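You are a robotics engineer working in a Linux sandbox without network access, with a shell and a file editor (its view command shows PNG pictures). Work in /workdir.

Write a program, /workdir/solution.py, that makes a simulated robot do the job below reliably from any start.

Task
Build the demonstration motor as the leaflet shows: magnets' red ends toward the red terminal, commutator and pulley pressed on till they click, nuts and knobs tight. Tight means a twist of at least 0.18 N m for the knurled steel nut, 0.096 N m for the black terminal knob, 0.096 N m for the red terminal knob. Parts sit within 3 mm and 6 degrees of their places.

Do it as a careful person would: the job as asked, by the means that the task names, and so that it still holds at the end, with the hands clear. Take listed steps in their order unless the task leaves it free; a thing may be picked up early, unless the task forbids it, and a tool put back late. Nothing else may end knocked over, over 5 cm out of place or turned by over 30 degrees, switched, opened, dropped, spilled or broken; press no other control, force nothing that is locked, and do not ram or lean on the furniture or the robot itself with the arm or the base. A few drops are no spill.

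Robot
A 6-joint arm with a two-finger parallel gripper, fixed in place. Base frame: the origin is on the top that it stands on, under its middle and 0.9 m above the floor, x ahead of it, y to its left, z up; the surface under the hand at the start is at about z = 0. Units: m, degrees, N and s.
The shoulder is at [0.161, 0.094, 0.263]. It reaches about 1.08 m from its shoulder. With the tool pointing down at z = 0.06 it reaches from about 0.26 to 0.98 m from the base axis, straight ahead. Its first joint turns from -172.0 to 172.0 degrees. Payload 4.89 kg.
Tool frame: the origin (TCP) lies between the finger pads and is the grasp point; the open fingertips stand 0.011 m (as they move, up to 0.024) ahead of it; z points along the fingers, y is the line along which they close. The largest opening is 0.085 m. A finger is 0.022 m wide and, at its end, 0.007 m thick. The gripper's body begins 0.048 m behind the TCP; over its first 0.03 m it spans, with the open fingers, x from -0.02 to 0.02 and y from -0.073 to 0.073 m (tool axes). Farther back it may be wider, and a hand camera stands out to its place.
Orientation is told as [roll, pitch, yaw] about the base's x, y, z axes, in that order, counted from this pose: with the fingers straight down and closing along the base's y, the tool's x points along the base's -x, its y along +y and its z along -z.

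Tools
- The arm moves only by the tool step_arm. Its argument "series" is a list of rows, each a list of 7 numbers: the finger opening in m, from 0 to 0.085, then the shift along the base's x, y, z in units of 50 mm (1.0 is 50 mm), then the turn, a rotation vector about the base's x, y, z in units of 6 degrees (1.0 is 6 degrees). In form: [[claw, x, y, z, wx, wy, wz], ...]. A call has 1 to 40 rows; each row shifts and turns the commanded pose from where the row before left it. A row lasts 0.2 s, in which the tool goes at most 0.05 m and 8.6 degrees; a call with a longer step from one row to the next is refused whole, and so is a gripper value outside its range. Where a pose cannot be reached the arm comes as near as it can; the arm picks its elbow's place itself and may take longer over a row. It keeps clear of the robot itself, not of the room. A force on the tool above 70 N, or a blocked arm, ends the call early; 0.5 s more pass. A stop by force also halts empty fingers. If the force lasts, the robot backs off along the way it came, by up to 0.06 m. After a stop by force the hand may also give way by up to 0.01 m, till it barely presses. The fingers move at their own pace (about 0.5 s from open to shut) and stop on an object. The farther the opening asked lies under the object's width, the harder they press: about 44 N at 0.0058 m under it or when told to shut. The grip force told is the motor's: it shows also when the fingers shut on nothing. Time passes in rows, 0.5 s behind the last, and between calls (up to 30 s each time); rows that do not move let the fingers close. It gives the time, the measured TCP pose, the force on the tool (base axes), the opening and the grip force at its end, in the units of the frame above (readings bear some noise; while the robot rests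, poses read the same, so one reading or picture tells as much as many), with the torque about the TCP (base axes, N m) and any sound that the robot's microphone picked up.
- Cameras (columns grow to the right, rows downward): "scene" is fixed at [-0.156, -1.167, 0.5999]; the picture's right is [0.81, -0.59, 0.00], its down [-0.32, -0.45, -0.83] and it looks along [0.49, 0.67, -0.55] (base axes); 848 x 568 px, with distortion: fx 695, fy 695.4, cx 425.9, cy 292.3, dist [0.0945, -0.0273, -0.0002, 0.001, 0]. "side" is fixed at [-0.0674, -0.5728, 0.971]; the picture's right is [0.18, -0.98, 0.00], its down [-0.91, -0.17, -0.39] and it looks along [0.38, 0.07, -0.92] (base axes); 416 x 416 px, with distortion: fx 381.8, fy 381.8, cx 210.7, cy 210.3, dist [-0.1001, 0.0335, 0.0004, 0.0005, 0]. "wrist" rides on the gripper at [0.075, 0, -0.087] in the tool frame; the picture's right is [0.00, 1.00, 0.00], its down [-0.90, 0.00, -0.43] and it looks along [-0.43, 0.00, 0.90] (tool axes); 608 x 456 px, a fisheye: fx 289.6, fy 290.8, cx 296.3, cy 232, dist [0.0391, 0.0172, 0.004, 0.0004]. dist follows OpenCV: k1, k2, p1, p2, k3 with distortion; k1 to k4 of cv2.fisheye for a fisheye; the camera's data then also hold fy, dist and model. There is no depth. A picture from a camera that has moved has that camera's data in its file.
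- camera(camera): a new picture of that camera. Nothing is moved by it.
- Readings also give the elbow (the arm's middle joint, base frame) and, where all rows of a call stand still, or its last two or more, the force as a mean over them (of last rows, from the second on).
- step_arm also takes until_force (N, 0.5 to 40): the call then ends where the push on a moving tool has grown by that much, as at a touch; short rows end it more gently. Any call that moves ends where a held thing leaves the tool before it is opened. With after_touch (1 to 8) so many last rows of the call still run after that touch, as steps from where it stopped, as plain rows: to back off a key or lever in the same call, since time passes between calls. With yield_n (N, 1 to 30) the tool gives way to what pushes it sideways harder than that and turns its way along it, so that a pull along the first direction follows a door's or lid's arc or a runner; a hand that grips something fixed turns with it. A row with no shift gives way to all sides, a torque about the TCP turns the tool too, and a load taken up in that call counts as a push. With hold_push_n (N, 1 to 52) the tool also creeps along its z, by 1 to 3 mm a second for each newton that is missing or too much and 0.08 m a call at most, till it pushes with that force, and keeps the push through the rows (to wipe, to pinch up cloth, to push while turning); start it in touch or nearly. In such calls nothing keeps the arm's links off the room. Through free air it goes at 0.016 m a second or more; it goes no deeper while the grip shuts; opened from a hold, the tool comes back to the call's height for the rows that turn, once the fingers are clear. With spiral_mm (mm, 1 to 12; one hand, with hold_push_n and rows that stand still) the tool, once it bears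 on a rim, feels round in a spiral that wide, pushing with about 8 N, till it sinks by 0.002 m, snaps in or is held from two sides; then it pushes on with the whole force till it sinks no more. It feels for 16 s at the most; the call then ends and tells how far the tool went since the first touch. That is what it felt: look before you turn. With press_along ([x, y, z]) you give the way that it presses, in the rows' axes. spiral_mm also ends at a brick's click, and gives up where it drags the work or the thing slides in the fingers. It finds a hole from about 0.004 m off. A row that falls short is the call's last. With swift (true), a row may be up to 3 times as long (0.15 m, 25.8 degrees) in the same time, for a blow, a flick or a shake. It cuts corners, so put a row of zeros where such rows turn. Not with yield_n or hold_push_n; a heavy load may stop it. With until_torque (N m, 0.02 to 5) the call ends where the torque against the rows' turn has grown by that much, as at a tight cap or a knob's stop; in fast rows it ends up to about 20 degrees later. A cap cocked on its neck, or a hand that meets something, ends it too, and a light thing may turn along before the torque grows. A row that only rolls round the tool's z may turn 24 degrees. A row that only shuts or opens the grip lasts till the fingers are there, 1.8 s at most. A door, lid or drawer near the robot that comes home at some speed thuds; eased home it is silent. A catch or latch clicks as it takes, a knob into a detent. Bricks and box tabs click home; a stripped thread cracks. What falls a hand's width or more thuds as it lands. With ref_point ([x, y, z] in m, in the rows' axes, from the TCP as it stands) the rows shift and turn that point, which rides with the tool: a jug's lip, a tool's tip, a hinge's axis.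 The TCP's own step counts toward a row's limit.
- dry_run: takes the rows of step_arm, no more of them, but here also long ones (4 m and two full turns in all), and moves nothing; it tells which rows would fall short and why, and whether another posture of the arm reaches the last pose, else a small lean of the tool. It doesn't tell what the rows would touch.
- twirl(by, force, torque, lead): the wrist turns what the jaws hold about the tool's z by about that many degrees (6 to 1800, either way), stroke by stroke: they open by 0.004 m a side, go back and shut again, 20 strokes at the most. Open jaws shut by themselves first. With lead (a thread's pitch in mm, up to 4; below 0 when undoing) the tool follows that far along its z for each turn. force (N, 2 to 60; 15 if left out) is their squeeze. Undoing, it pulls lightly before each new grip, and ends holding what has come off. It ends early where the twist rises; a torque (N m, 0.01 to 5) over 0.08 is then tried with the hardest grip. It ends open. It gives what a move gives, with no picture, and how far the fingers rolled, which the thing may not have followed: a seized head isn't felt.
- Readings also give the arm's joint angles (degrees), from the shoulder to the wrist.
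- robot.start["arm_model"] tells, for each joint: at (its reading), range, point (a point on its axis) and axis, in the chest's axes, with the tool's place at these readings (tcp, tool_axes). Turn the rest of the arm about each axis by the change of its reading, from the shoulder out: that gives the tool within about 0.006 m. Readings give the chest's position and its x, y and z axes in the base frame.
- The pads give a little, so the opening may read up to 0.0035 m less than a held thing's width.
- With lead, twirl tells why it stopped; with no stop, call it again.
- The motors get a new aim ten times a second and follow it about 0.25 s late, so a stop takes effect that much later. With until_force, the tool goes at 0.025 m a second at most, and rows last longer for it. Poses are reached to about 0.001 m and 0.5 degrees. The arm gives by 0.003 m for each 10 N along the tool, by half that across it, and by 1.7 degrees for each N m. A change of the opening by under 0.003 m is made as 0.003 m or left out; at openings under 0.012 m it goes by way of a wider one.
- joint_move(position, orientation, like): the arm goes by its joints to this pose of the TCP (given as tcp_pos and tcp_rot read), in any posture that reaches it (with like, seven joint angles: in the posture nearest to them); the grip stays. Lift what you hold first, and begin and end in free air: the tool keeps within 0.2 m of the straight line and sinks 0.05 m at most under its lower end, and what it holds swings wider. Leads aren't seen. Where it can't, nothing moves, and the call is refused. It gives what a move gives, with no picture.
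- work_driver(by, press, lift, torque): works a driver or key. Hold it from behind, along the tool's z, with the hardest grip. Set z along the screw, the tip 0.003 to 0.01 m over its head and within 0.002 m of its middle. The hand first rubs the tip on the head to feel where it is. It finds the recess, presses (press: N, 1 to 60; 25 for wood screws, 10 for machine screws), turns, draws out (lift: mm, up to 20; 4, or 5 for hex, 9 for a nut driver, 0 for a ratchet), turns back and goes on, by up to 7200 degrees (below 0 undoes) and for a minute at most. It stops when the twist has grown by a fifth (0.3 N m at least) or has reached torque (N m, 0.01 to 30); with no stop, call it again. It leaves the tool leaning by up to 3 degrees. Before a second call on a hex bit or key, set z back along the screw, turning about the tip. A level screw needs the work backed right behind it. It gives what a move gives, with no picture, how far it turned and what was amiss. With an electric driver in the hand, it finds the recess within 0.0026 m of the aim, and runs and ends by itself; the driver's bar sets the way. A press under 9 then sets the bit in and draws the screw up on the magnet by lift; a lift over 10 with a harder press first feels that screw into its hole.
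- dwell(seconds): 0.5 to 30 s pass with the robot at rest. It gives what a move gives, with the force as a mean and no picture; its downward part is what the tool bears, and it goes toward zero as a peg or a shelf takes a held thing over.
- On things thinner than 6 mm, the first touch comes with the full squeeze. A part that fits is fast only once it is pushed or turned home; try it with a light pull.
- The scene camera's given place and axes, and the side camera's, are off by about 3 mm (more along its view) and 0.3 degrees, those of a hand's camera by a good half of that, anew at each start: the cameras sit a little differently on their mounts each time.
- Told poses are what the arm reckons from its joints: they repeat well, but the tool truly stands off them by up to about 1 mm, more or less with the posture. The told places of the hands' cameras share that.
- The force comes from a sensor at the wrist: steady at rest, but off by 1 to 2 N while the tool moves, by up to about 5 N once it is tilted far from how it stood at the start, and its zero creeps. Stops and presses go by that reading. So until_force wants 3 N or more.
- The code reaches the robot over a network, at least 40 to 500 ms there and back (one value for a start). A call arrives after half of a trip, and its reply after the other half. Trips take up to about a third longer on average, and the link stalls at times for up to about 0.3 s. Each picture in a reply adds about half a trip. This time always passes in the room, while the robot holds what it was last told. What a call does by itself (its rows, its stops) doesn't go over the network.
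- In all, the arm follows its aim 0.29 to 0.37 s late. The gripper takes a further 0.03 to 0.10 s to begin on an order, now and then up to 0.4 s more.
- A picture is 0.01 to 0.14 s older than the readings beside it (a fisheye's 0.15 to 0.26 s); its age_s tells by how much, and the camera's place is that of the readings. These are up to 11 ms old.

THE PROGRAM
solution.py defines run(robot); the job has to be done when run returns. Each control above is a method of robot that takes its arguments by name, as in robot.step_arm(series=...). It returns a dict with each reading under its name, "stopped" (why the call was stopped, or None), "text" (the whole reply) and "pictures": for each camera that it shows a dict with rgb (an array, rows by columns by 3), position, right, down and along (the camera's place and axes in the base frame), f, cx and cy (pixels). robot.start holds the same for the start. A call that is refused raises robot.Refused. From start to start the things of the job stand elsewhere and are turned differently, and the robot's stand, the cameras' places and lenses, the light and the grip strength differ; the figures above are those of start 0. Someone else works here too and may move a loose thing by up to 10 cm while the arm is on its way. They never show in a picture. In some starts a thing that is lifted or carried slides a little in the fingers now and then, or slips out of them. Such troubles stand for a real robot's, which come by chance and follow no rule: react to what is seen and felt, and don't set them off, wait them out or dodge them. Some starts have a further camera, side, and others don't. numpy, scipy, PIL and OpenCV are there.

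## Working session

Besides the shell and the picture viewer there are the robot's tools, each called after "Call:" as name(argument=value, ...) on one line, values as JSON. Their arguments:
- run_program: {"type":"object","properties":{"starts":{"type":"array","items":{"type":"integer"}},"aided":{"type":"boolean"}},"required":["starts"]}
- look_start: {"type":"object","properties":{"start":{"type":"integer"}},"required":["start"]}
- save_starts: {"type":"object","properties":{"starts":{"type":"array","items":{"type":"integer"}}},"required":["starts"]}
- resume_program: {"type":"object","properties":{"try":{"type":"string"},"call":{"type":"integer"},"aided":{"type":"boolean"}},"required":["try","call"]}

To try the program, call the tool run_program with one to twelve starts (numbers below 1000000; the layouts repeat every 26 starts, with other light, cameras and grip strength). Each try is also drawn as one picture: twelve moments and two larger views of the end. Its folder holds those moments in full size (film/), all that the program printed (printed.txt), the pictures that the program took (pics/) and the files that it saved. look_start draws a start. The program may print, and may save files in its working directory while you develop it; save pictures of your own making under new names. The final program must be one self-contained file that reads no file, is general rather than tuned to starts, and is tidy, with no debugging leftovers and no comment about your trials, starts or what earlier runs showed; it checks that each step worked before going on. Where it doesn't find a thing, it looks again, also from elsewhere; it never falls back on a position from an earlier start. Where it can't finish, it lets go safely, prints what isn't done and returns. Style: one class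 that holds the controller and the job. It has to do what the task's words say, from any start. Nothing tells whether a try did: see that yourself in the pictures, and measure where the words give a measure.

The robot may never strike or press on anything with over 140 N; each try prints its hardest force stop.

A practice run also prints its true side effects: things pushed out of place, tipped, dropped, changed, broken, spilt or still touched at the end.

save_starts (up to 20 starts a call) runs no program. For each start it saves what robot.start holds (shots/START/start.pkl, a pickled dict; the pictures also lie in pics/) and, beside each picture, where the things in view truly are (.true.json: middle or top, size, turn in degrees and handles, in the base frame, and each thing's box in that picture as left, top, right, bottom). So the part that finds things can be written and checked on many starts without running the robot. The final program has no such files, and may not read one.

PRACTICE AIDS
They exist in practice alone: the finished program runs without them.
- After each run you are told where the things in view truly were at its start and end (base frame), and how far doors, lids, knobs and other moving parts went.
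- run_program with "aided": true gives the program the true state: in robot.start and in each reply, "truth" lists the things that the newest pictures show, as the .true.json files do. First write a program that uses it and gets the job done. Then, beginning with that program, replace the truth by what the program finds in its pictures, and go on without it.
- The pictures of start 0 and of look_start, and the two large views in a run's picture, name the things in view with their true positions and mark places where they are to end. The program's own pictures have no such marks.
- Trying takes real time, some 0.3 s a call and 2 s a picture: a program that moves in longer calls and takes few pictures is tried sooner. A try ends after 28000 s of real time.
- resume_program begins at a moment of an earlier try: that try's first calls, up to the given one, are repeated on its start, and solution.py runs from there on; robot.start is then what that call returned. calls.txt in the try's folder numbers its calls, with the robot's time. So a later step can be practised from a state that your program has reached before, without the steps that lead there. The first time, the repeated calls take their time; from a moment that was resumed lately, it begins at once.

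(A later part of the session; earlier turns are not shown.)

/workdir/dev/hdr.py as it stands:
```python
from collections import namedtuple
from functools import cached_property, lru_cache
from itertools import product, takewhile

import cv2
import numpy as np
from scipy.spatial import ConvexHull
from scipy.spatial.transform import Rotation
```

```bash
cd /workdir/runs; sed -n '/second nut: done/,/pulley: done/p' 030_start10/log.txt | cut -c1-220; for r in 028* 030*; do echo $r; grep "press_on.*hold_push\|snap" $r/log.txt | cut -c1-150; done
```

```text
== t1052 [2119 s real, cpu 170] second nut: done
   plan pulley [-191.2 -195.     9.2] tilt 0 cost 2.0 w36 gap 12 lean 8/8 leeway 0.030 cpu 1.6
   dry None
  #453 t1062 pick/travel  n27 tcp [-184.8 -195.8   91.1] F[ 0.5 -0.3  0.4] Tz0.00 w47.5 j7 -19
   pic 155 pick/look
  #455 t1066 pick/feel {'until_force': 6} n15 tcp [-189.9 -195.6   26.6] F[ 0.4 -0.1  0.6] Tz-0.01 w47.5 j7 -19
  #456 t1068 pick/set_fingers  n2 tcp [-189.9 -195.6   26.6] F[0.4 0.1 0.8] Tz-0.02 w35.5 j7 -19
   pic 156 pick/look
  #458 t1072 insert/travel  n15 tcp [  1.8  -0.5 193.1] part [  0.2  -0.1 165.7] F[ 0.3 -0.   0.4] Tz-0.01 w35.5 j7 2
  #459 t1073 insert/feel {'until_force': 8} n1 tcp [  1.8  -0.5 193. ] part [  0.2  -0.1 165.6] F[-0.1 -0.2  0.2] Tz-0.01 w35.5 j7 2
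   pic 157 insert/take_aim/look
   follow snug 0.55 slid [-0.  -0.2  0.2] [ 0. -0. -0.]
   base True [-0.3  0.3 -0.5] -0.07 like 0.61
  #461 t1076 insert/thread/move  n4 tcp [ -5.7  39.2 194. ] part [ -7.5  39.4 166.4] F[ 0.1 -0.8  0.1] Tz-0.02 w35.5 j7 6
   pic 158 insert/thread/look
  #463 t1078 insert/thread/move  n6 tcp [  8.4 -39.6 194. ] part [  7.3 -39.3 166.3] F[0.7 0.7 0.1] Tz-0.01 w35.2 j7 -2
   pic 159 insert/thread/look
   follow snug 0.60 slid [0.1 0.2 1.9] [-0.  -2.4  0. ]
   base True [ 0.1 -0.2  0.3] 0.00 like 0.60
   rotor top [  0.8   1.1 142. ]
  #465 t1082 insert/thread/move  n7 tcp [  3.3   1.  175.5] part [  0.8   1.6 146.1] F[0.6 0.1 0.6] Tz0.03 w35.2 j7 2
  #466 t1084 insert/thread/feel {'until_force': 4} n3 tcp [  3.2   0.5 165.6] part [  0.7   0.8 136.2] F[ 0.2 -0.2  0.5] Tz0.00 w35.2 j7 2
  #467 t1085 insert/thread/move  n2 tcp [  2.8  -0.7 165.7] part [  0.3  -0.5 136.3] F[0.4 0.1 0.7] Tz0.02 w35.2 j7 2
  #468 t1086 insert/lower/feel {'until_force': 5} n3 tcp [  3.1  -0.3 161.3] part [  0.7  -0.  131.9] F[ 0.6 -0.3  3. ] Tz0.01 w35.2 j7 2 stopped in row 3: touch
   pic 160 insert/lower/look
   follow snug 0.51 slid [-0.6 -0.  -0.5] [-0.  -0.  -0.1]
  #470 t1088 release/ease_off/move  n2 tcp [  2.4   0.2 161.8] part [  0.5   0.6 132.7] F[ 0.7 -0.3  0.9] Tz0.00 w35.2 j7 2
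  #471 t1090 release/set_fingers  n2 tcp [  2.4   0.2 161.8] F[ 0.6 -0.2  0.5] Tz-0.01 w44.0 j7 2
  #472 t1091 release/move  n3 tcp [  7.9   0.9 195.8] F[ 0.5 -0.2 -0.2] Tz0.03 w44.0 j7 2
  #473 t1092 press_on/set_fingers  n2 tcp [  7.9   0.9 195.7] F[ 0.3 -0.2 -0.2] Tz0.02 w12.0 j7 2
  #474 t1094 press_on/feel {'until_force': 5} n6 tcp [  4.6  -0.3 178.9] F[0.5 0.2 1.8] Tz0.01 w12.0 j7 2 stopped in row 6: touch
  #475 t1097 press_on {'hold_push_n': 28} n8 tcp [  7.4   0.3 176.4] F[ 0.7 -1.3 22.4] Tz0.00 w12.5 j7 2
  #476 t1099 press_on {'hold_push_n': 36} n8 tcp [  7.7  -0.  175.9] F[ 0.2  0.2 34.9] Tz-0.02 w12.5 j7 2
  #477 t1102 press_on {'hold_push_n': 44} n8 tcp [  7.7   0.7 175.5] F[-0.1  0.6 42.6] Tz-0.03 w9.2 j7 2
  #478 t1103 press_on/ease_off/move  n2 tcp [  6.   -0.1 176.2] F[ 1.7 -0.6 14.6] Tz0.00 w8.8 j7 2
  #479 t1104 press_on/move  n3 tcp [  3.8  -0.7 200. ] F[0.1 0.  0. ] Tz-0.03 w12.0 j7 2 stopped in row 3: the held thing left the tool; the commanded pose is now the measured one
== t1104 [2224 s real, cpu 175] the hand was stopped on its way
== t1104 [2224 s real, cpu 175] pulley: done
028_start0
  #220 t485 press_on {'hold_push_n': 28} n8 tcp [  5.4   5.1 111. ] F[ 2.7  1.2 22.2] Tz-0.02 w12.3 j7 -38 heard: snap
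  #492 t1152 press_on {'hold_push_n': 28} n8 tcp [  1.2   1.1 175.4] F[-0.2  3.7 23.2] Tz0.00 w12.1 j7 -0 heard: snap
028_start6
  #176 t384 press_on {'hold_push_n': 28} n8 tcp [  5.5  -4.4 112.3] F[-1.4 -1.7 22.3] Tz0.01 w12.4 j7 42 heard: snap
028_start8
  #174 t378 press_on {'hold_push_n': 28} n8 tcp [  1.8   0.5 111.3] F[-1.4  2.4 22.6] Tz0.02 w12.0 j7 -25 heard: snap
  #413 t940 press_on {'hold_push_n': 28} n8 tcp [  1.3   1.2 175.4] F[-3.6  1.6 22.8] Tz0.00 w12.4 j7 5 heard: snap
028_start9
  #189 t410 press_on {'hold_push_n': 28} n8 tcp [  6.2  -2.2 112. ] F[-2.2  0.2 22.1] Tz0.05 w12.5 j7 46 heard: snap
  #437 t1018 press_on {'hold_push_n': 28} n8 tcp [  2.    0.4 176.1] F[-1.   4.3 22.8] Tz0.01 w12.2 j7 -2 heard: snap
030_start10
  #211 t435 press_on {'hold_push_n': 28} n8 tcp [  3.8  -5.3 111.8] F[-2.9 -1.3 22.7] Tz0.04 w12.5 j7 68 heard: snap
  #475 t1097 press_on {'hold_push_n': 28} n8 tcp [  7.4   0.3 176.4] F[ 0.7 -1.3 22.4] Tz0.00 w12.5 j7 2
  #476 t1099 press_on {'hold_push_n': 36} n8 tcp [  7.7  -0.  175.9] F[ 0.2  0.2 34.9] Tz-0.02 w12.5 j7 2
  #477 t1102 press_on {'hold_push_n': 44} n8 tcp [  7.7   0.7 175.5] F[-0.1  0.6 42.6] Tz-0.03 w9.2 j7 2
030_start11
  #282 t569 press_on {'hold_push_n': 28} n8 tcp [  4.1   4.7 111.5] F[ 1.8  1.  22.4] Tz-0.02 w12.4 j7 -27 heard: snap
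  #515 t1149 press_on {'hold_push_n': 28} n8 tcp [  0.5   0.3 175.5] F[-1.7  2.4 23.5] Tz0.00 w12.1 j7 1 heard: snap
030_start12
  #482 t955 press_on {'hold_push_n': 28} n8 tcp [  4.5  -3.4 111.8] F[-3.3 -1.  21.9] Tz0.00 w12.5 j7 41 heard: snap
  #712 t1494 press_on {'hold_push_n': 28} n8 tcp [  0.3   0.4 175.4] F[-2.   2.8 22.6] Tz0.00 w12.0 j7 3 heard: snap
030_start13
  #163 t322 press_on {'hold_push_n': 28} n8 tcp [  5.9  -2.4 111.4] F[-1.6  0.1 22.6] Tz0.05 w12.0 j7 47 heard: snap
  #422 t919 press_on {'hold_push_n': 28} n8 tcp [  2.3   0.2 175.5] F[-0.2  1.6 23.1] Tz0.02 w12.5 j7 -0 heard: snap
030_start14
030_start16
  #182 t371 press_on {'hold_push_n': 28} n8 tcp [  5.2   3.2 111.8] F[ 1.9  0.6 22.5] Tz-0.01 w11.6 j7 -40 heard: snap
  #425 t939 press_on {'hold_push_n': 28} n8 tcp [  0.9  -0.3 176. ] F[-0.2  4.8 22.9] Tz0.01 w12.1 j7 -2 heard: snap
030_start17
  #170 t415 press_on {'hold_push_n': 28} n8 tcp [  6.3  -3.6 111.1] F[-1.7 -0.4 22.9] Tz0.05 w12.0 j7 41 heard: snap
  #400 t1056 press_on {'hold_push_n': 28} n8 tcp [  2.1  -0.2 174.9] F[ 0.9  2.1 22.6] Tz0.02 w12.0 j7 3 heard: snap
030_start6
  #248 t560 press_on {'hold_push_n': 28} n8 tcp [  1.8  -0.2 112.2] F[-0.7  1.  22.7] Tz0.00 w12.4 j7 -25 heard: snap
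  #514 t1208 press_on {'hold_push_n': 28} n8 tcp [  1.1  -0.1 176.2] F[-2.1  1.9 22.1] Tz-0.02 w12.0 j7 -5 heard: snap
```

```bash
cd /workdir/dev; ls -la; wc -l hdr* p*.py; cat mk.sh
```

```text
total 3824
drwxr-xr-x 2 agent agent    4096 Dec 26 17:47 .
drwxr-xr-x 8 agent agent    4096 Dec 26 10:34 ..
-rw-r--r-- 1 agent agent    1197 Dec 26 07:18 base.pkl
-rw-r--r-- 1 agent agent    3382 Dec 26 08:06 cal.pkl
-rw-r--r-- 1 agent agent    1614 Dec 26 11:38 data.py
-rw-r--r-- 1 agent agent    4393 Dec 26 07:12 dimfit.py
-rw-r--r-- 1 agent agent     346 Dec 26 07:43 e1.py
-rw-r--r-- 1 agent agent    1451 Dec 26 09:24 e10.py
-rw-r--r-- 1 agent agent     605 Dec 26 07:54 e2.py
-rw-r--r-- 1 agent agent     282 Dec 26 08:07 e3.py
-rw-r--r-- 1 agent agent     461 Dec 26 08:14 e4.py
-rw-r--r-- 1 agent agent     741 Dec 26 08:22 e5.py
-rw-r--r-- 1 agent agent     468 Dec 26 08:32 e6.py
-rw-r--r-- 1 agent agent     846 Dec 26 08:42 e7.py
-rw-r--r-- 1 agent agent     921 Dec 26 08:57 e8.py
-rw-r--r-- 1 agent agent     998 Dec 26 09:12 e9.py
-rw-r--r-- 1 agent agent     276 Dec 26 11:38 ed.py
-rw-r--r-- 1 agent agent    8254 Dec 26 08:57 exp0.py
-rw-r--r-- 1 agent agent     941 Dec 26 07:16 fitb2.py
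-rw-r--r-- 1 agent agent    1579 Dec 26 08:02 fitb3.py
-rw-r--r-- 1 agent agent    1577 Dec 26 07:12 fitbase.py
-rw-r--r-- 1 agent agent     767 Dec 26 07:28 fitobs.py
-rw-r--r-- 1 agent agent    1128 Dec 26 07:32 fitobs2.py
-rw-r--r-- 1 agent agent    1871 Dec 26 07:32 fitobs3.py
-rw-r--r-- 1 agent agent    1214 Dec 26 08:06 fitpaint.py
-rw-r--r-- 1 agent agent    3561 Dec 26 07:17 fitparts.py
-rw-r--r-- 1 agent agent    9244 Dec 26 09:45 furn.pkl
-rw-r--r-- 1 agent agent     822 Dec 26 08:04 gmm.py
-rw-r--r-- 1 agent agent     584 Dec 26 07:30 handchk.py
-rw-r--r-- 1 agent agent     239 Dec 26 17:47 hdr.py
-rw-r--r-- 1 agent agent    3266 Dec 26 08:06 label.py
-rw-r--r-- 1 agent agent     236 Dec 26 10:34 lib.py
-rwxr-xr-x 1 agent agent     386 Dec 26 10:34 mk.sh
-rw-r--r-- 1 agent agent     103 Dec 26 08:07 mke.sh
-rw-r--r-- 1 agent agent     441 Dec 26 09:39 mos2.py
-rw-r--r-- 1 agent agent     974 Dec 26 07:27 mosaic.py
-rw-r--r-- 1 agent agent    9963 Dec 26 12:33 p1_geom.py
-rw-r--r-- 1 agent agent   11793 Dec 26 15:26 p2_models.py
-rw-r--r-- 1 agent agent   16375 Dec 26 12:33 p3_vision.py
-rw-r--r-- 1 agent agent   10428 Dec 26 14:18 p4_arm.py
-rw-r--r-- 1 agent agent   19263 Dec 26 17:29 p4b_find.py
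-rw-r--r-- 1 agent agent    5697 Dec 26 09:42 p4b_old.py
-rw-r--r-- 1 agent agent   45166 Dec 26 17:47 p5_job.py
-rw-r--r-- 1 agent agent    6025 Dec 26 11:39 p6_dev.py
-rw-r--r-- 1 agent agent    1755 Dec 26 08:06 paints.txt
-rw-r--r-- 1 agent agent    1412 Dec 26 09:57 pul.py
-rw-r--r-- 1 agent agent    2410 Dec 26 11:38 rl.py
-rw-r--r-- 1 agent agent 3395787 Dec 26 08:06 samples.pkl
-rw-r--r-- 1 agent agent     917 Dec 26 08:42 showfit.py
-rw-r--r-- 1 agent agent    1390 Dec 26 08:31 slide.py
-rw-r--r-- 1 agent agent     621 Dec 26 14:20 spirals.py
-rw-r--r-- 1 agent agent    2949 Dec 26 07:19 survey0.py
-rw-r--r-- 1 agent agent    2213 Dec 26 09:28 t.py
-rw-r--r-- 1 agent agent     837 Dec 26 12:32 t1.py
-rw-r--r-- 1 agent agent     693 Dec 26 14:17 t10.py
-rw-r--r-- 1 agent agent     830 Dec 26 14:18 t11.py
-rw-r--r-- 1 agent agent     582 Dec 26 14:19 t12.py
-rw-r--r-- 1 agent agent     658 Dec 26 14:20 t13.py
-rw-r--r-- 1 agent agent    1349 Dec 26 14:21 t14.py
-rw-r--r-- 1 agent agent     653 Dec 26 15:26 t15.py
-rw-r--r-- 1 agent agent     696 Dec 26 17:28 t16.py
-rw-r--r-- 1 agent agent     925 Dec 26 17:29 t17.py
-rw-r--r-- 1 agent agent    1311 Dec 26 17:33 t18.py
-rw-r--r-- 1 agent agent    1269 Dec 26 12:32 t2.py
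-rw-r--r-- 1 agent agent     368 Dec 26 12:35 t3.py
-rw-r--r-- 1 agent agent     225 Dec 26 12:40 t4.py
-rw-r--r-- 1 agent agent    1106 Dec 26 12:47 t5.py
-rw-r--r-- 1 agent agent    1190 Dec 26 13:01 t6.py
-rw-r--r-- 1 agent agent    1756 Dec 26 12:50 t7.py
-rw-r--r-- 1 agent agent     301 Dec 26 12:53 t8.py
-rw-r--r-- 1 agent agent     990 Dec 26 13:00 t9.py
-rw-r--r-- 1 agent agent    1577 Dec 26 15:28 tall.py
-rw-r--r-- 1 agent agent     669 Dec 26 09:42 tb.py
-rw-r--r-- 1 agent agent     761 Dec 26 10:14 tb2.py
-rw-r--r-- 1 agent agent     541 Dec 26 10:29 tc.py
-rw-r--r-- 1 agent agent    1409 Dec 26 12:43 tchain.py
-rw-r--r-- 1 agent agent    2088 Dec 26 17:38 tdrop.py
-rw-r--r-- 1 agent agent    1539 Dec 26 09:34 tf.py
-rw-r--r-- 1 agent agent    2918 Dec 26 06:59 tl.py
-rw-r--r-- 1 agent agent     735 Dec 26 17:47 tnudge.py
-rw-r--r-- 1 agent agent    1471 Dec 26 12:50 tp.py
-rw-r--r-- 1 agent agent     679 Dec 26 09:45 tp2.py
-rw-r--r-- 1 agent agent     768 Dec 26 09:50 tp3.py
-rw-r--r-- 1 agent agent     838 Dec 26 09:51 tp4.py
-rw-r--r-- 1 agent agent     587 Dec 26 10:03 tp5.py
-rw-r--r-- 1 agent agent     513 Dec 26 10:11 tp6.py
-rw-r--r-- 1 agent agent    1233 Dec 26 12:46 tplan.py
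-rw-r--r-- 1 agent agent     103 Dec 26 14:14 v.py
-rw-r--r-- 1 agent agent     361 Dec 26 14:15 vh.py
-rw-r--r-- 1 agent agent     876 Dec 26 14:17 vk.py
-rw-r--r-- 1 agent agent     772 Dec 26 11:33 x1.py
-rw-r--r-- 1 agent agent    1023 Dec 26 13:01 x2.py
-rw-r--r-- 1 agent agent    1383 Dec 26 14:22 x3.py
-rw-r--r-- 1 agent agent    2216 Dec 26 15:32 x4.py
-rw-r--r-- 1 agent agent     629 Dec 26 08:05 yel.py
     9 hdr.py
   242 p1_geom.py
   198 p2_models.py
   296 p3_vision.py
   190 p4_arm.py
   331 p4b_find.py
   102 p4b_old.py
   838 p5_job.py
    73 p6_dev.py
    17 pul.py
  2296 total
#!/bin/bash
cd /workdir/dev
if [ "$1" = final ]; then cat doc.py hdr.py p1_geom.py p2_models.py p3_vision.py p4_arm.py p4b_find.py p5_job.py > ../solution.py
else cat hdr.py p1_geom.py p2_models.py p3_vision.py p4_arm.py p4b_find.py p5_job.py p6_dev.py $1 > ../solution.py; fi
python3 -m py_compile ../solution.py && python3 -m pyflakes ../solution.py 2>/dev/null; wc -l ../solution.py
```

```bash
cd /workdir/dev; cat p5_job.py | sed -n 1,420p
```

```text
# ---------------------------------------------------------------- the leaflet's steps

class Step:
    """One part going to its place, in the base's frame (mm).

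    at: where its underside is when it is let go. rims: the heights at which it would be caught if it missed.
    on_shaft, pressed: it is threaded on the rotor's shaft, pushed till it clicks. swing: it goes in tipped back by this
    angle and is then stood up. tight: the height to which it is then screwed down, and the twist (N m) that it needs.
    """

    def __init__(self, name, kind, at, rims, yaw=0, on_shaft=False, pressed=False, swing=0, tight=None):
        self.name, self.kind, self.on_shaft, self.pressed, self.swing = name, kind, on_shaft, pressed, swing
        self.pose = flat(*np.multiply(at, MM), yaw)
        self.rim = (rims[0] - at[2]) * MM
        self.slack = min(2.5, (rims[-1] - at[2]) / 2) * MM
        self.thread, self.twist = ((at[2] - tight[0]) * MM, tight[1]) if tight else (0, 0)
        self.part, self.spun = None, 0


def leaflet_steps():
    return [Step("bearing cup", CUP, (0, 0, 20), [26.2]),
            Step("first pole shoe", SHOE, (29.7, 0, 20), [26.2]),
            Step("second pole shoe", SHOE, (-29.7, 0, 20), [26.2], yaw=180),
            Step("first magnet", MAGNET, (74.7, 0, 38), [42.2]),
            Step("second magnet", MAGNET, (-74.7, 0, 38), [42.2]),
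            Step("rotor", ROTOR, (0, 0, 24), [40]),
            Step("commutator", COMMUTATOR, (0, 0, 72), [142], on_shaft=True, pressed=True),
            Step("first brush holder", BRUSH, (*BRUSH_PLACES[0], 20), [30.2], yaw=BRUSH_ANGLE, swing=4),
            Step("second brush holder", BRUSH, (*BRUSH_PLACES[1], 20), [30.2], yaw=BRUSH_ANGLE + 180, swing=4),
            Step("first pillar", PILLAR, (0, 52, 20), [121.5]),
            Step("second pillar", PILLAR, (0, -52, 20), [121.5]),
            Step("bridge", BRIDGE, (0, 0, 98), [142, 121.5], on_shaft=True),
            Step("flanged bush", BUSH, (0, 0, 99), [142, 106], on_shaft=True),
            Step("first nut", NUT, (0, 52, 110.5), [121.5], tight=(106, 0.18)),
            Step("second nut", NUT, (0, -52, 110.5), [121.5], tight=(106, 0.18)),
            Step("pulley", PULLEY, (0, 0, 132), [142], on_shaft=True, pressed=True),
            Step("red knob", RED_KNOB, (96, -48, 34.2), [39.7], tight=(28, 0.096)),
            Step("black knob", BLACK_KNOB, (-96, -48, 34.2), [39.7], tight=(28, 0.096))]


Plan = namedtuple("Plan", "cost part width grasp hold gap goal")


class Setback(Exception):
    """Something went otherwise than planned, and the step has to be taken up again."""


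# ---------------------------------------------------------------- the controller and the job

class MotorBuilder:
    ATTEMPTS = 12
    GAZE = np.array([-0.2, 0.0, 0.98])
    BACK_OFF = frame((0, 0, -0.035))
    HOVER, CLEARANCE = 0.012, 0.02
    GIVE = 0.0003
    TURNS, FIRMLY, NIP = 6, (1.7, 1.25), 2.3
    PICK_GAPS, DROP_GAPS = (12 * MM, 7 * MM, 4 * MM), (8 * MM, 4 * MM)
    UNSEEN = Shape([block(2400, 1400, 0, 120, ANY), block(2400, 500, 0, 280, ANY, at=(0, 430, 0))], step=200)
    SURVEY = np.array([(-0.25, -0.17, 0), (-0.05, -0.19, 0), (0.15, -0.19, 0), (0.33, -0.08, 0), (0.3, 0.2, 0),
                       (0.11, 0.14, 0), (-0.09, 0.14, 0), (-0.28, 0.24, 0), (-0.25, 0.03, 0)])
    SLIDES = np.array([frame((x * MM, 0, z * MM), (0, turn, 0)) for x in np.arange(-7, 7.1, 0.5)
                       for z in np.arange(-2, 10.1, 0.5) for turn in (-8, -4, 0, 4, 8)])
    SWIVELS = np.array([frame((x * MM, 0, z * MM), (0, turn, 0)) for x in range(-8, 9, 2) for z in range(-8, 9, 2)
                        for turn in range(-70, 71, 10)])

    def __init__(self, robot):
        self.robot, self.reading, self.opening = robot, robot.start, FULLY_OPEN
        self.steps, self.bench = leaflet_steps(), Bench()
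        self.mount, self.bias, self.table = np.zeros(6), np.zeros(3), TABLE_COLOUR
        self.held = self.hold = self.outline = self.width = None
        self.free_force, self.clicked = np.zeros(3), False
        self.lost, self.failed = [], []

    def say(self, text):
        print(f"{self.reading['time']:5.0f} s  {text}")

    # ------------------------------------------------------------ the job

    def build(self):
        todo = list(self.steps)
        try:
            self.persist(self.take_stock)
            while todo:
                self.persist(self.carry_out, todo[0])
                self.say(f"{todo.pop(0).name}: done")
            todo = self.out_of_place()
        except Setback as setback:
            self.say(f"giving up: {setback}")
        self.withdraw()
        self.say("not done: " + ", ".join(step.name for step in todo) if todo else "the motor is built")

    def persist(self, action, *arguments):
        for _ in range(self.ATTEMPTS):
            try:
                return action(*arguments)
            except Setback as setback:
                self.say(setback)
        raise Setback("too many setbacks")

    def carry_out(self, step):
        if step.part is None:
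            self.bring(step)
        if step.twist:
            self.screw_down(step)

    def bring(self, step):
        if self.held:
            self.set_down()
        for fussy in (step.kind.shape.high[2] < 0.05, False, False, False, False):
            parts = self.candidates(step.kind)
            seated = [part for part in parts if self.sits(part, step) and not step.pressed]
            if seated:
                self.bench.loose.remove(seated[0])
                return self.record(step)
            plan = self.direct_plan(parts, step)
            staging = (not plan or fussy and plan.cost > 11) and self.staging_plan(parts)
            if not staging:
                break
            self.say(f"moving the {step.kind.name} to where it can be taken better")
            self.pick(staging)
            self.set_down()
        if staging or not plan:
            for part in parts:
                self.bench.distrust(part)
            raise Setback(f"no way found to take the {step.kind.name} to its place")
        self.pick(plan)
        gap = self.insert(step, inverse(self.bench.base.pose) @ plan.goal)
        self.record(step)
        self.release(gap)
        if step.pressed:
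            self.press_on(step)
        elif not self.stands(step.part):
            self.take_back(step)
            raise Setback(f"the {step.name} isn't in its place")

    def record(self, step):
        step.part, step.spun = Thing(step.kind, self.bench.base.pose @ step.pose), 0
        self.bench.built.append(step.part)

    def take_back(self, step):
        self.bench.built.remove(step.part)
        self.lost.append(step.part.middle)
        step.part = None

    def sits(self, part, step):
        place = Thing(step.kind, self.bench.base.pose @ step.pose)
        return norm(part.middle - place.middle) < 2.5 * MM and step.kind.angle_between(part.pose, place.pose) < 5

    def out_of_place(self):
        """Looks the motor over and returns the steps whose parts aren't seen where they belong."""
        views = self.look_round(self.bench.base.middle, 0.09, 0.24)
        self.locate_base(views)
        return [step for step in self.steps if not self.bench.confirms(step.part, views)]

    def withdraw(self):
        for action in (self.set_down, self.stand_clear):
            try:
                action()
            except Setback as setback:
                self.say(setback)

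    def stand_clear(self):
        self.travel(self.viewpoint(self.tool[:3, 3] * [1, 1, 0], 0.36), self.opening)

    # ------------------------------------------------------------ looking

    def look(self):
        """A picture of the hand's camera. The tool's readings are brought into line with the camera's place."""
        view = View(self.robot.camera(camera="wrist")["pictures"]["wrist"], self.reading["width"])
        view.mount(self.mount)
        view.balance(self.table)
        self.bias += (view.tool - self.tool)[:3, 3]
        return view

    def viewpoint(self, point, distance, roll=0):
        """A free pose from which the hand's camera looks down on a point, as nearly as asked."""
        leans = [np.eye(4)] + [flat(yaw=way) @ frame(turn=(lean, 0, 0)) for lean in (12, 24, 36, 48) for way in range(0, 360, 45)]
        tools = np.array([lean @ flat(yaw=yaw) @ HAND_DOWN for lean in leans for yaw in range(0, 360, 15)] * 6)
        farther = np.repeat([0, -0.04, 0.03, 0.06, 0.1, 0.15], len(tools) // 6)
        tools[:, :3, 3] = point - dot(tools[:, :3, :3], (CAMERA[:3, 3] + (distance + farther[:, None]) * self.GAZE)[:, None])
        posture, terrain = Posture(tools), self.overview()
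        cost = lean_of(tools) / 15 + np.abs(farther) / 0.03 + np.abs(posture.roll - roll) / 40 + self.mistrust(tools)
        order = np.argsort(cost)
        for tool in tools[order[((posture.leeway > 0.02) & terrain.clears(posture))[order]]]:
            if terrain.headroom(tool[None], self.probes(FULLY_OPEN), 0.02)[0] > self.CLEARANCE:
                return tool
        return None

    def look_at(self, points, distance, rolls=(0,)):
        """Pictures of those of the points that the camera can be brought over."""
        views = []
        for point, roll in product(points, rolls):
            tool = self.viewpoint(point, distance, roll)
            if tool is not None:
                self.travel(tool, FULLY_OPEN)
                views.append(self.look())
        return views

    def look_round(self, point, radius, distance):
        first = np.random.default_rng(round(self.reading["time"])).uniform(0, 90)
        return self.look_at([point + apply(flat(yaw=first + yaw), (radius, 0, 0)) for yaw in range(0, 360, 90)], distance)

    def take_stock(self):
        """Finds the base, how the hand's camera sits, the furniture and the parts."""
        bench = self.bench = Bench()
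        views = self.find_base()
        views += self.look_at([bench.base.middle], 0.25, rolls=(80, 0, -80))
        pose = fit_edges([Sighting(bench.base, view) for view in views], bench.base.pose, (4, 4, 0, 0, 0, 2),
                         (6, 4, 3, 2, 2, 1.5), mount=self.mount)
        bench.move_base(pose)
        bench.fixtures.pop()
        bench.find_fixtures(views)
        self.survey(views)

    def find_base(self):
        """Finds the base from high up and returns the pictures that show it. The rest of the bench counts as filled."""
        rough = [View(picture, self.reading["width"] if name == "wrist" else None)
                 for name, picture in self.robot.start["pictures"].items()]
        for view in rough:
            view.balance(table_colour([view], np.zeros(3), 1.0))
        for bearing in (0, -60, 60):
            for guess in Sweep(rough, np.eye(4), (-1.1, -1.1), (1.1, 1.1), 6 * MM, [0.02]).footprints(BASE, True, 2):
                guess = guess @ flat(yaw=180 * (inverse(guess)[1, 3] > 0))
                self.bench.fixtures.append(Thing(self.UNSEEN, guess))
                views = self.look_at(apply(guess, [(x, 0, 0) for x in (-0.35, 0, 0.3)]), 0.43)
                unseen = self.bench.fixtures.pop()
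                self.table = table_colour(views, guess[:3, 3], 0.4) if views else TABLE_COLOUR
                for view in views:
                    view.balance(self.table)
                self.bench.base = self.bench.find_base(views, guess)
                if self.bench.base:
                    self.bench.fixtures.append(unseen)
                    return views
            rough += self.look_at([apply(flat(yaw=bearing), (0.6, 0, 0))], 0.5)
        raise Setback("the base wasn't found")

    def survey(self, views=(), offset=(0, 0, 0)):
        views = [*views, *self.look_at(apply(self.bench.base.pose, self.SURVEY + offset), 0.27)]
        self.bench.review(views)
        self.bench.find_parts(views, self.bench.LOW, self.bench.HIGH, np.arange(0.008, 0.05, 0.009))

    def search(self, point, reach, distance):
        """Looks round a point, brings what is known there up to date and returns the parts newly found."""
        level = min(point[2], self.overview(unseen=False).under(point, 0.02))
        views = self.look_round(np.r_[point[:2], level], distance / 3, distance)
        self.locate_base(views)
        self.bench.follow_trays(views)
        self.bench.review(views)
        known = len(self.bench.loose)
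        centre = apply(inverse(self.bench.base.pose), point)[:2]
        top = Terrain(self.bench.built, point, reach, 4 * MM).heights.max()
        self.bench.find_parts(views, centre - reach, centre + reach, np.arange(0.008, max(top + 0.02, 0.05), 0.009))
        return self.bench.loose[known:]

    def candidates(self, kind):
        """The loose parts of a kind, once whatever was lost from sight has been looked for."""
        while self.lost:
            self.search(self.lost.pop(), 0.15, 0.23)
        for offset in ((0, 0, 0), (0.06, 0.05, 0), (-0.06, -0.05, 0)):
            for part in [part for part in self.bench.loose if part.kind is kind and part.doubtful]:
                if part in self.bench.loose:
                    self.inspect(part)
            parts = [part for part in self.bench.loose if part.kind is kind]
            if parts:
                return parts
            self.survey(offset=offset)
        self.bench.phantoms.clear()
        raise Setback(f"no {kind.name} was found")

    def inspect(self, part):
        """Finds a part anew from close by."""
        self.bench.loose.remove(part)
        found = self.search(part.middle, 0.03, 0.16)
        for thing in found:
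            thing.doubtful = False
        if not found:
            self.search(part.middle, 0.15, 0.23)

    def locate_base(self, views):
        """Follows the base, and the rotor on it. Returns whether the base was seen."""
        base = self.bench.base
        others = self.bench.things(but=base) + [self.held] * bool(self.held)
        sightings = [Sighting(base, view, others) for view in views if norm((view.eye - base.middle)[:2]) < 0.2]
        pose = fit_edges(sightings, shifted(base.pose, -UP * base.pose[2, 3]), (2, 2, 0.5, 0, 0, 1), (5, 3, 2, 1.5))
        if likeness(sightings, pose)[0] < 0.3:
            return False
        self.bench.move_base(pose)
        return True

    def locate_rotor(self, views):
        """Till the bush holds it, the rotor leans as it likes. Returns where its top is."""
        parts = {part.kind: part for part in self.bench.built}
        rotor, upright = parts[ROTOR], self.bench.base.pose @ next(step.pose for step in self.steps if step.kind is ROTOR)
        others = self.bench.things(but=rotor) + [self.held] * bool(self.held)
        sightings = [Sighting(rotor, view, others) for view in views]
        most = 1 if BUSH in parts else 3 if BRIDGE in parts else 7
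        poses = np.array([upright @ frame(turn=(x, y, 0)) for x, y in product(np.arange(-most, most + 0.1, 1 / 3), repeat=2)])
        starts = poses[np.argsort(-sum(sighting.scan(upright, poses) for sighting in sightings))[:4]]
        fits = [fit_edges(sightings, start, (0.5, 0.5, 0.3, 1, 1, 0), (3, 2, 1.5), hinge=np.zeros(3)) for start in starts]
        rotor.pose = max(fits, key=lambda pose: support(sightings, pose))
        if COMMUTATOR in parts:
            parts[COMMUTATOR].pose = rotor.pose @ flat(z=(parts[COMMUTATOR].pose - rotor.pose)[2, 3])
        return apply(rotor.pose, UP * ROTOR.shape.high[2])

    def stands(self, part):
        """Whether a part that has just been let go is seen to be in its place."""
        views = [self.look()]
        for roll in (-60, 60, None):
            self.locate_base(views)
            if part.kind in (ROTOR, COMMUTATOR):
                self.locate_rotor(views)
            if self.bench.confirms(part, views):
                return True
            views += self.look_at([part.middle], 0.17, [roll]) if roll else []
        return False

    def follow(self, view):
        """Finds how the held part has slid in the fingers."""
        part, tool = self.held, view.tool
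        part.pose = tool @ inverse(self.hold)
        sighting = Sighting(Thing(self.outline, part.pose), view, self.bench.things(), held=True)
        slid = tool @ self.SLIDES @ inverse(tool) @ part.pose
        starts = [part.pose, *slid[np.argsort(-sighting.scan(part.pose, slid))[:6]]]
        fits = [fit_edges([sighting], start, (2, 0.5, 2, 0.5, 2, 0.5), (2.5, 2, 1.5, 1), tool[:3, :3]) for start in starts]
        pose = fits[np.argmax([sighting.snugness(fit) + 0.08 * (fit is fits[0]) for fit in fits])]
        if norm(apply(pose, part.shape.points) - apply(part.pose, part.shape.points)).max() > 1.4 * MM:
            part.pose, self.hold = pose, inverse(pose) @ tool
        if sighting.snugness(pose) < 0.35:
            self.find_swivel(view)

    def find_swivel(self, view):
        """Looks for the held part in all the ways that it can have turned between the pads."""
        part, tool = self.held, view.tool
        sighting = Sighting(part, view, self.bench.things(), held=True)
        tips = frame(UP * tip_reach(self.width))
        poses = tool @ tips @ self.SWIVELS @ inverse(tool @ tips) @ part.pose
        starts = [part.pose, *poses[np.argsort(-rough_scores(part.shape, poses, [view]))[:8]]]
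        fits = [fit_edges([sighting], start, (2, 0.5, 2, 1, 5, 1), (6, 4, 3, 2, 1.5), tool[:3, :3]) for start in starts]
        best = np.argmax([merit([sighting], fit) + 0.25 * (fit is fits[0]) for fit in fits])
        if best:
            part.pose = fits[best]
            self.hold, self.outline = inverse(part.pose) @ tool, Outline(sighting, part.pose)

    # ------------------------------------------------------------ planning

    def mistrust(self, tools):
        """A fine for poses like those that have led to nothing."""
        return sum((4.0 * (norm(tools[:, :3, 3] - tool[:3, 3]) < 0.07) * (dot(tools[:, :3, :3], tool[:3, :3]).sum(1) > 2.9)
                    for tool in self.failed), np.zeros(len(tools)))

    def rate(self, part, poses, holds, widths, gaps, most_lean):
        """For a part at each pose and each hold on it: what it costs to have the hand there, and how far it can open."""
        terrain, overview = Terrain(self.bench.things(but=part), poses[0][:3, 3]), self.overview(but=part)
        costs, openings = np.full((len(poses), len(holds)), np.inf), np.zeros((len(poses), len(holds)))
        for pose, cost, opening in zip(poses, costs, openings):
            tools, itself = pose @ holds, Terrain([Thing(part.kind, pose)], pose[:3, 3], 0.14)
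            backed, posture = tools @ self.BACK_OFF, Posture(tools)
            leeway = np.minimum(posture.leeway, Posture(shifted(backed, UP * 0.03)).leeway)
            able = (lean_of(tools) < most_lean) & (leeway > 0.002) & overview.clears(posture)
            for width, (rank, gap) in product(np.unique(widths), enumerate(gaps)):
                some = np.flatnonzero(able & (widths == width) & (cost > 1.5 * rank ** 2))
                room = terrain.room(tools[some], (width, width + gap))
                some, room = some[room > 0], room[room > 0]
                room = np.minimum(room, terrain.room(backed[some], [width + gap])) * itself.room(backed[some], [width + gap], 1)
                fine = np.array([np.inf, 4, 1.5, 0])[room] + 1.5 * rank ** 2
                better = fine < cost[some]
                cost[some[better]], opening[some[better]] = fine[better], gap
            cost += 0.08 * lean_of(tools) + 80 * (0.03 - leeway).clip(0) + 0.004 * np.abs(posture.roll) + self.mistrust(tools)
        return costs, openings

    def plan(self, part, choices, pick_lean, drop_lean, most):
        """The best way to take a part so that it can be let go at a goal of the first list that allows it, or None."""
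        grasps = grasps_of(part.kind)
        (picks,), (gaps,) = self.rate(part, [part.pose], grasps.tool, grasps.width, self.PICK_GAPS, pick_lean)
        picks += grasps.cost
        order = np.argsort(picks)
        families, firsts = np.unique(grasps.family[order], return_index=True)
        taken = order[firsts][np.searchsorted(families, grasps.family)]
        some = np.flatnonzero(np.isfinite(picks[taken]) & (grasps.skew == 0))
        for goals in choices if len(some) else ():
            drops = self.rate(part, goals, grasps.tool[some], grasps.width[some], self.DROP_GAPS, drop_lean)[0]
            totals = drops + picks[taken[some]]
            goal, drop = np.unravel_index(totals.argmin(), totals.shape)
            pick = taken[some[drop]]
            hold = grasps.tool[grasps.family[pick] if grasps.skew[pick] else pick]
            if totals[goal, drop] < most:
                return Plan(totals[goal, drop], part, grasps.width[pick], grasps.tool[pick], hold, gaps[pick],
                            goals[goal] @ grasps.tool[some[drop]] @ inverse(hold))
        return None

    def direct_plan(self, parts, step):
        """The best way to take one of these parts straight to its place, or None."""
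        goals = [self.bench.base.pose @ step.pose @ flip for flip in step.kind.flips]
        drop_lean = 10 if step.pressed else 60 if step.kind is ROTOR else 25
        parts = [part for part in parts if part.kind.tilt(part.pose) < 5 or part.kind is ROTOR]
        for pick_lean, most in ((16, 7), (70, 18)):
            plans = [plan for part in parts if (plan := self.plan(part, [goals], pick_lean, drop_lean, most))]
            if plans:
                return min(plans, key=lambda plan: plan.cost)
        return None

    def clear_spot(self, part):
        """A place on the bench with room round it, easy to reach."""
        spots = apply(self.bench.base.pose, np.mgrid[-0.26:0.36:0.02, -0.27:-0.1:0.02, 0:1].reshape(3, -1).T) * [1, 1, 0]
        terrain = self.overview(but=part, unseen=False)
        room = sum(terrain.under(spots, margin) == 0 for margin in (0.03, 0.05, 0.07, 0.09, 0.12))
        leeway = Posture(np.array([frame(spot, (0, 0, polar(frame(spot))[0])) @ HAND_DOWN for spot in spots])).leeway
        return spots[np.argmax(room + 30 * leeway.clip(max=0.12) - norm(spots - part.middle))]

    def resting_places(self, part):
        """Lists of poses on the clear bench: in each rest or tipped so as to sink into it, the most upright first.
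        A part that lies is best stood up later if its top points at the robot."""
        kind, spot = part.kind, self.clear_spot(part)
        for rest, angle in product(sorted(kind.rests, key=kind.tilt), (0, 14, 28, 55)):
            poses = [flat(*spot, yaw) @ pose @ flip for pose in (kind.leanings(rest, angle) if angle else [rest])
                     for flip in kind.flips for yaw in range(0, 360, 360 if kind.round and abs(pose[2, 2]) > 0.99 else 30)]
            yield from filter(None, ([pose for pose in poses if pose[:3, 2] @ unit(spot) < -0.7], poses))
```

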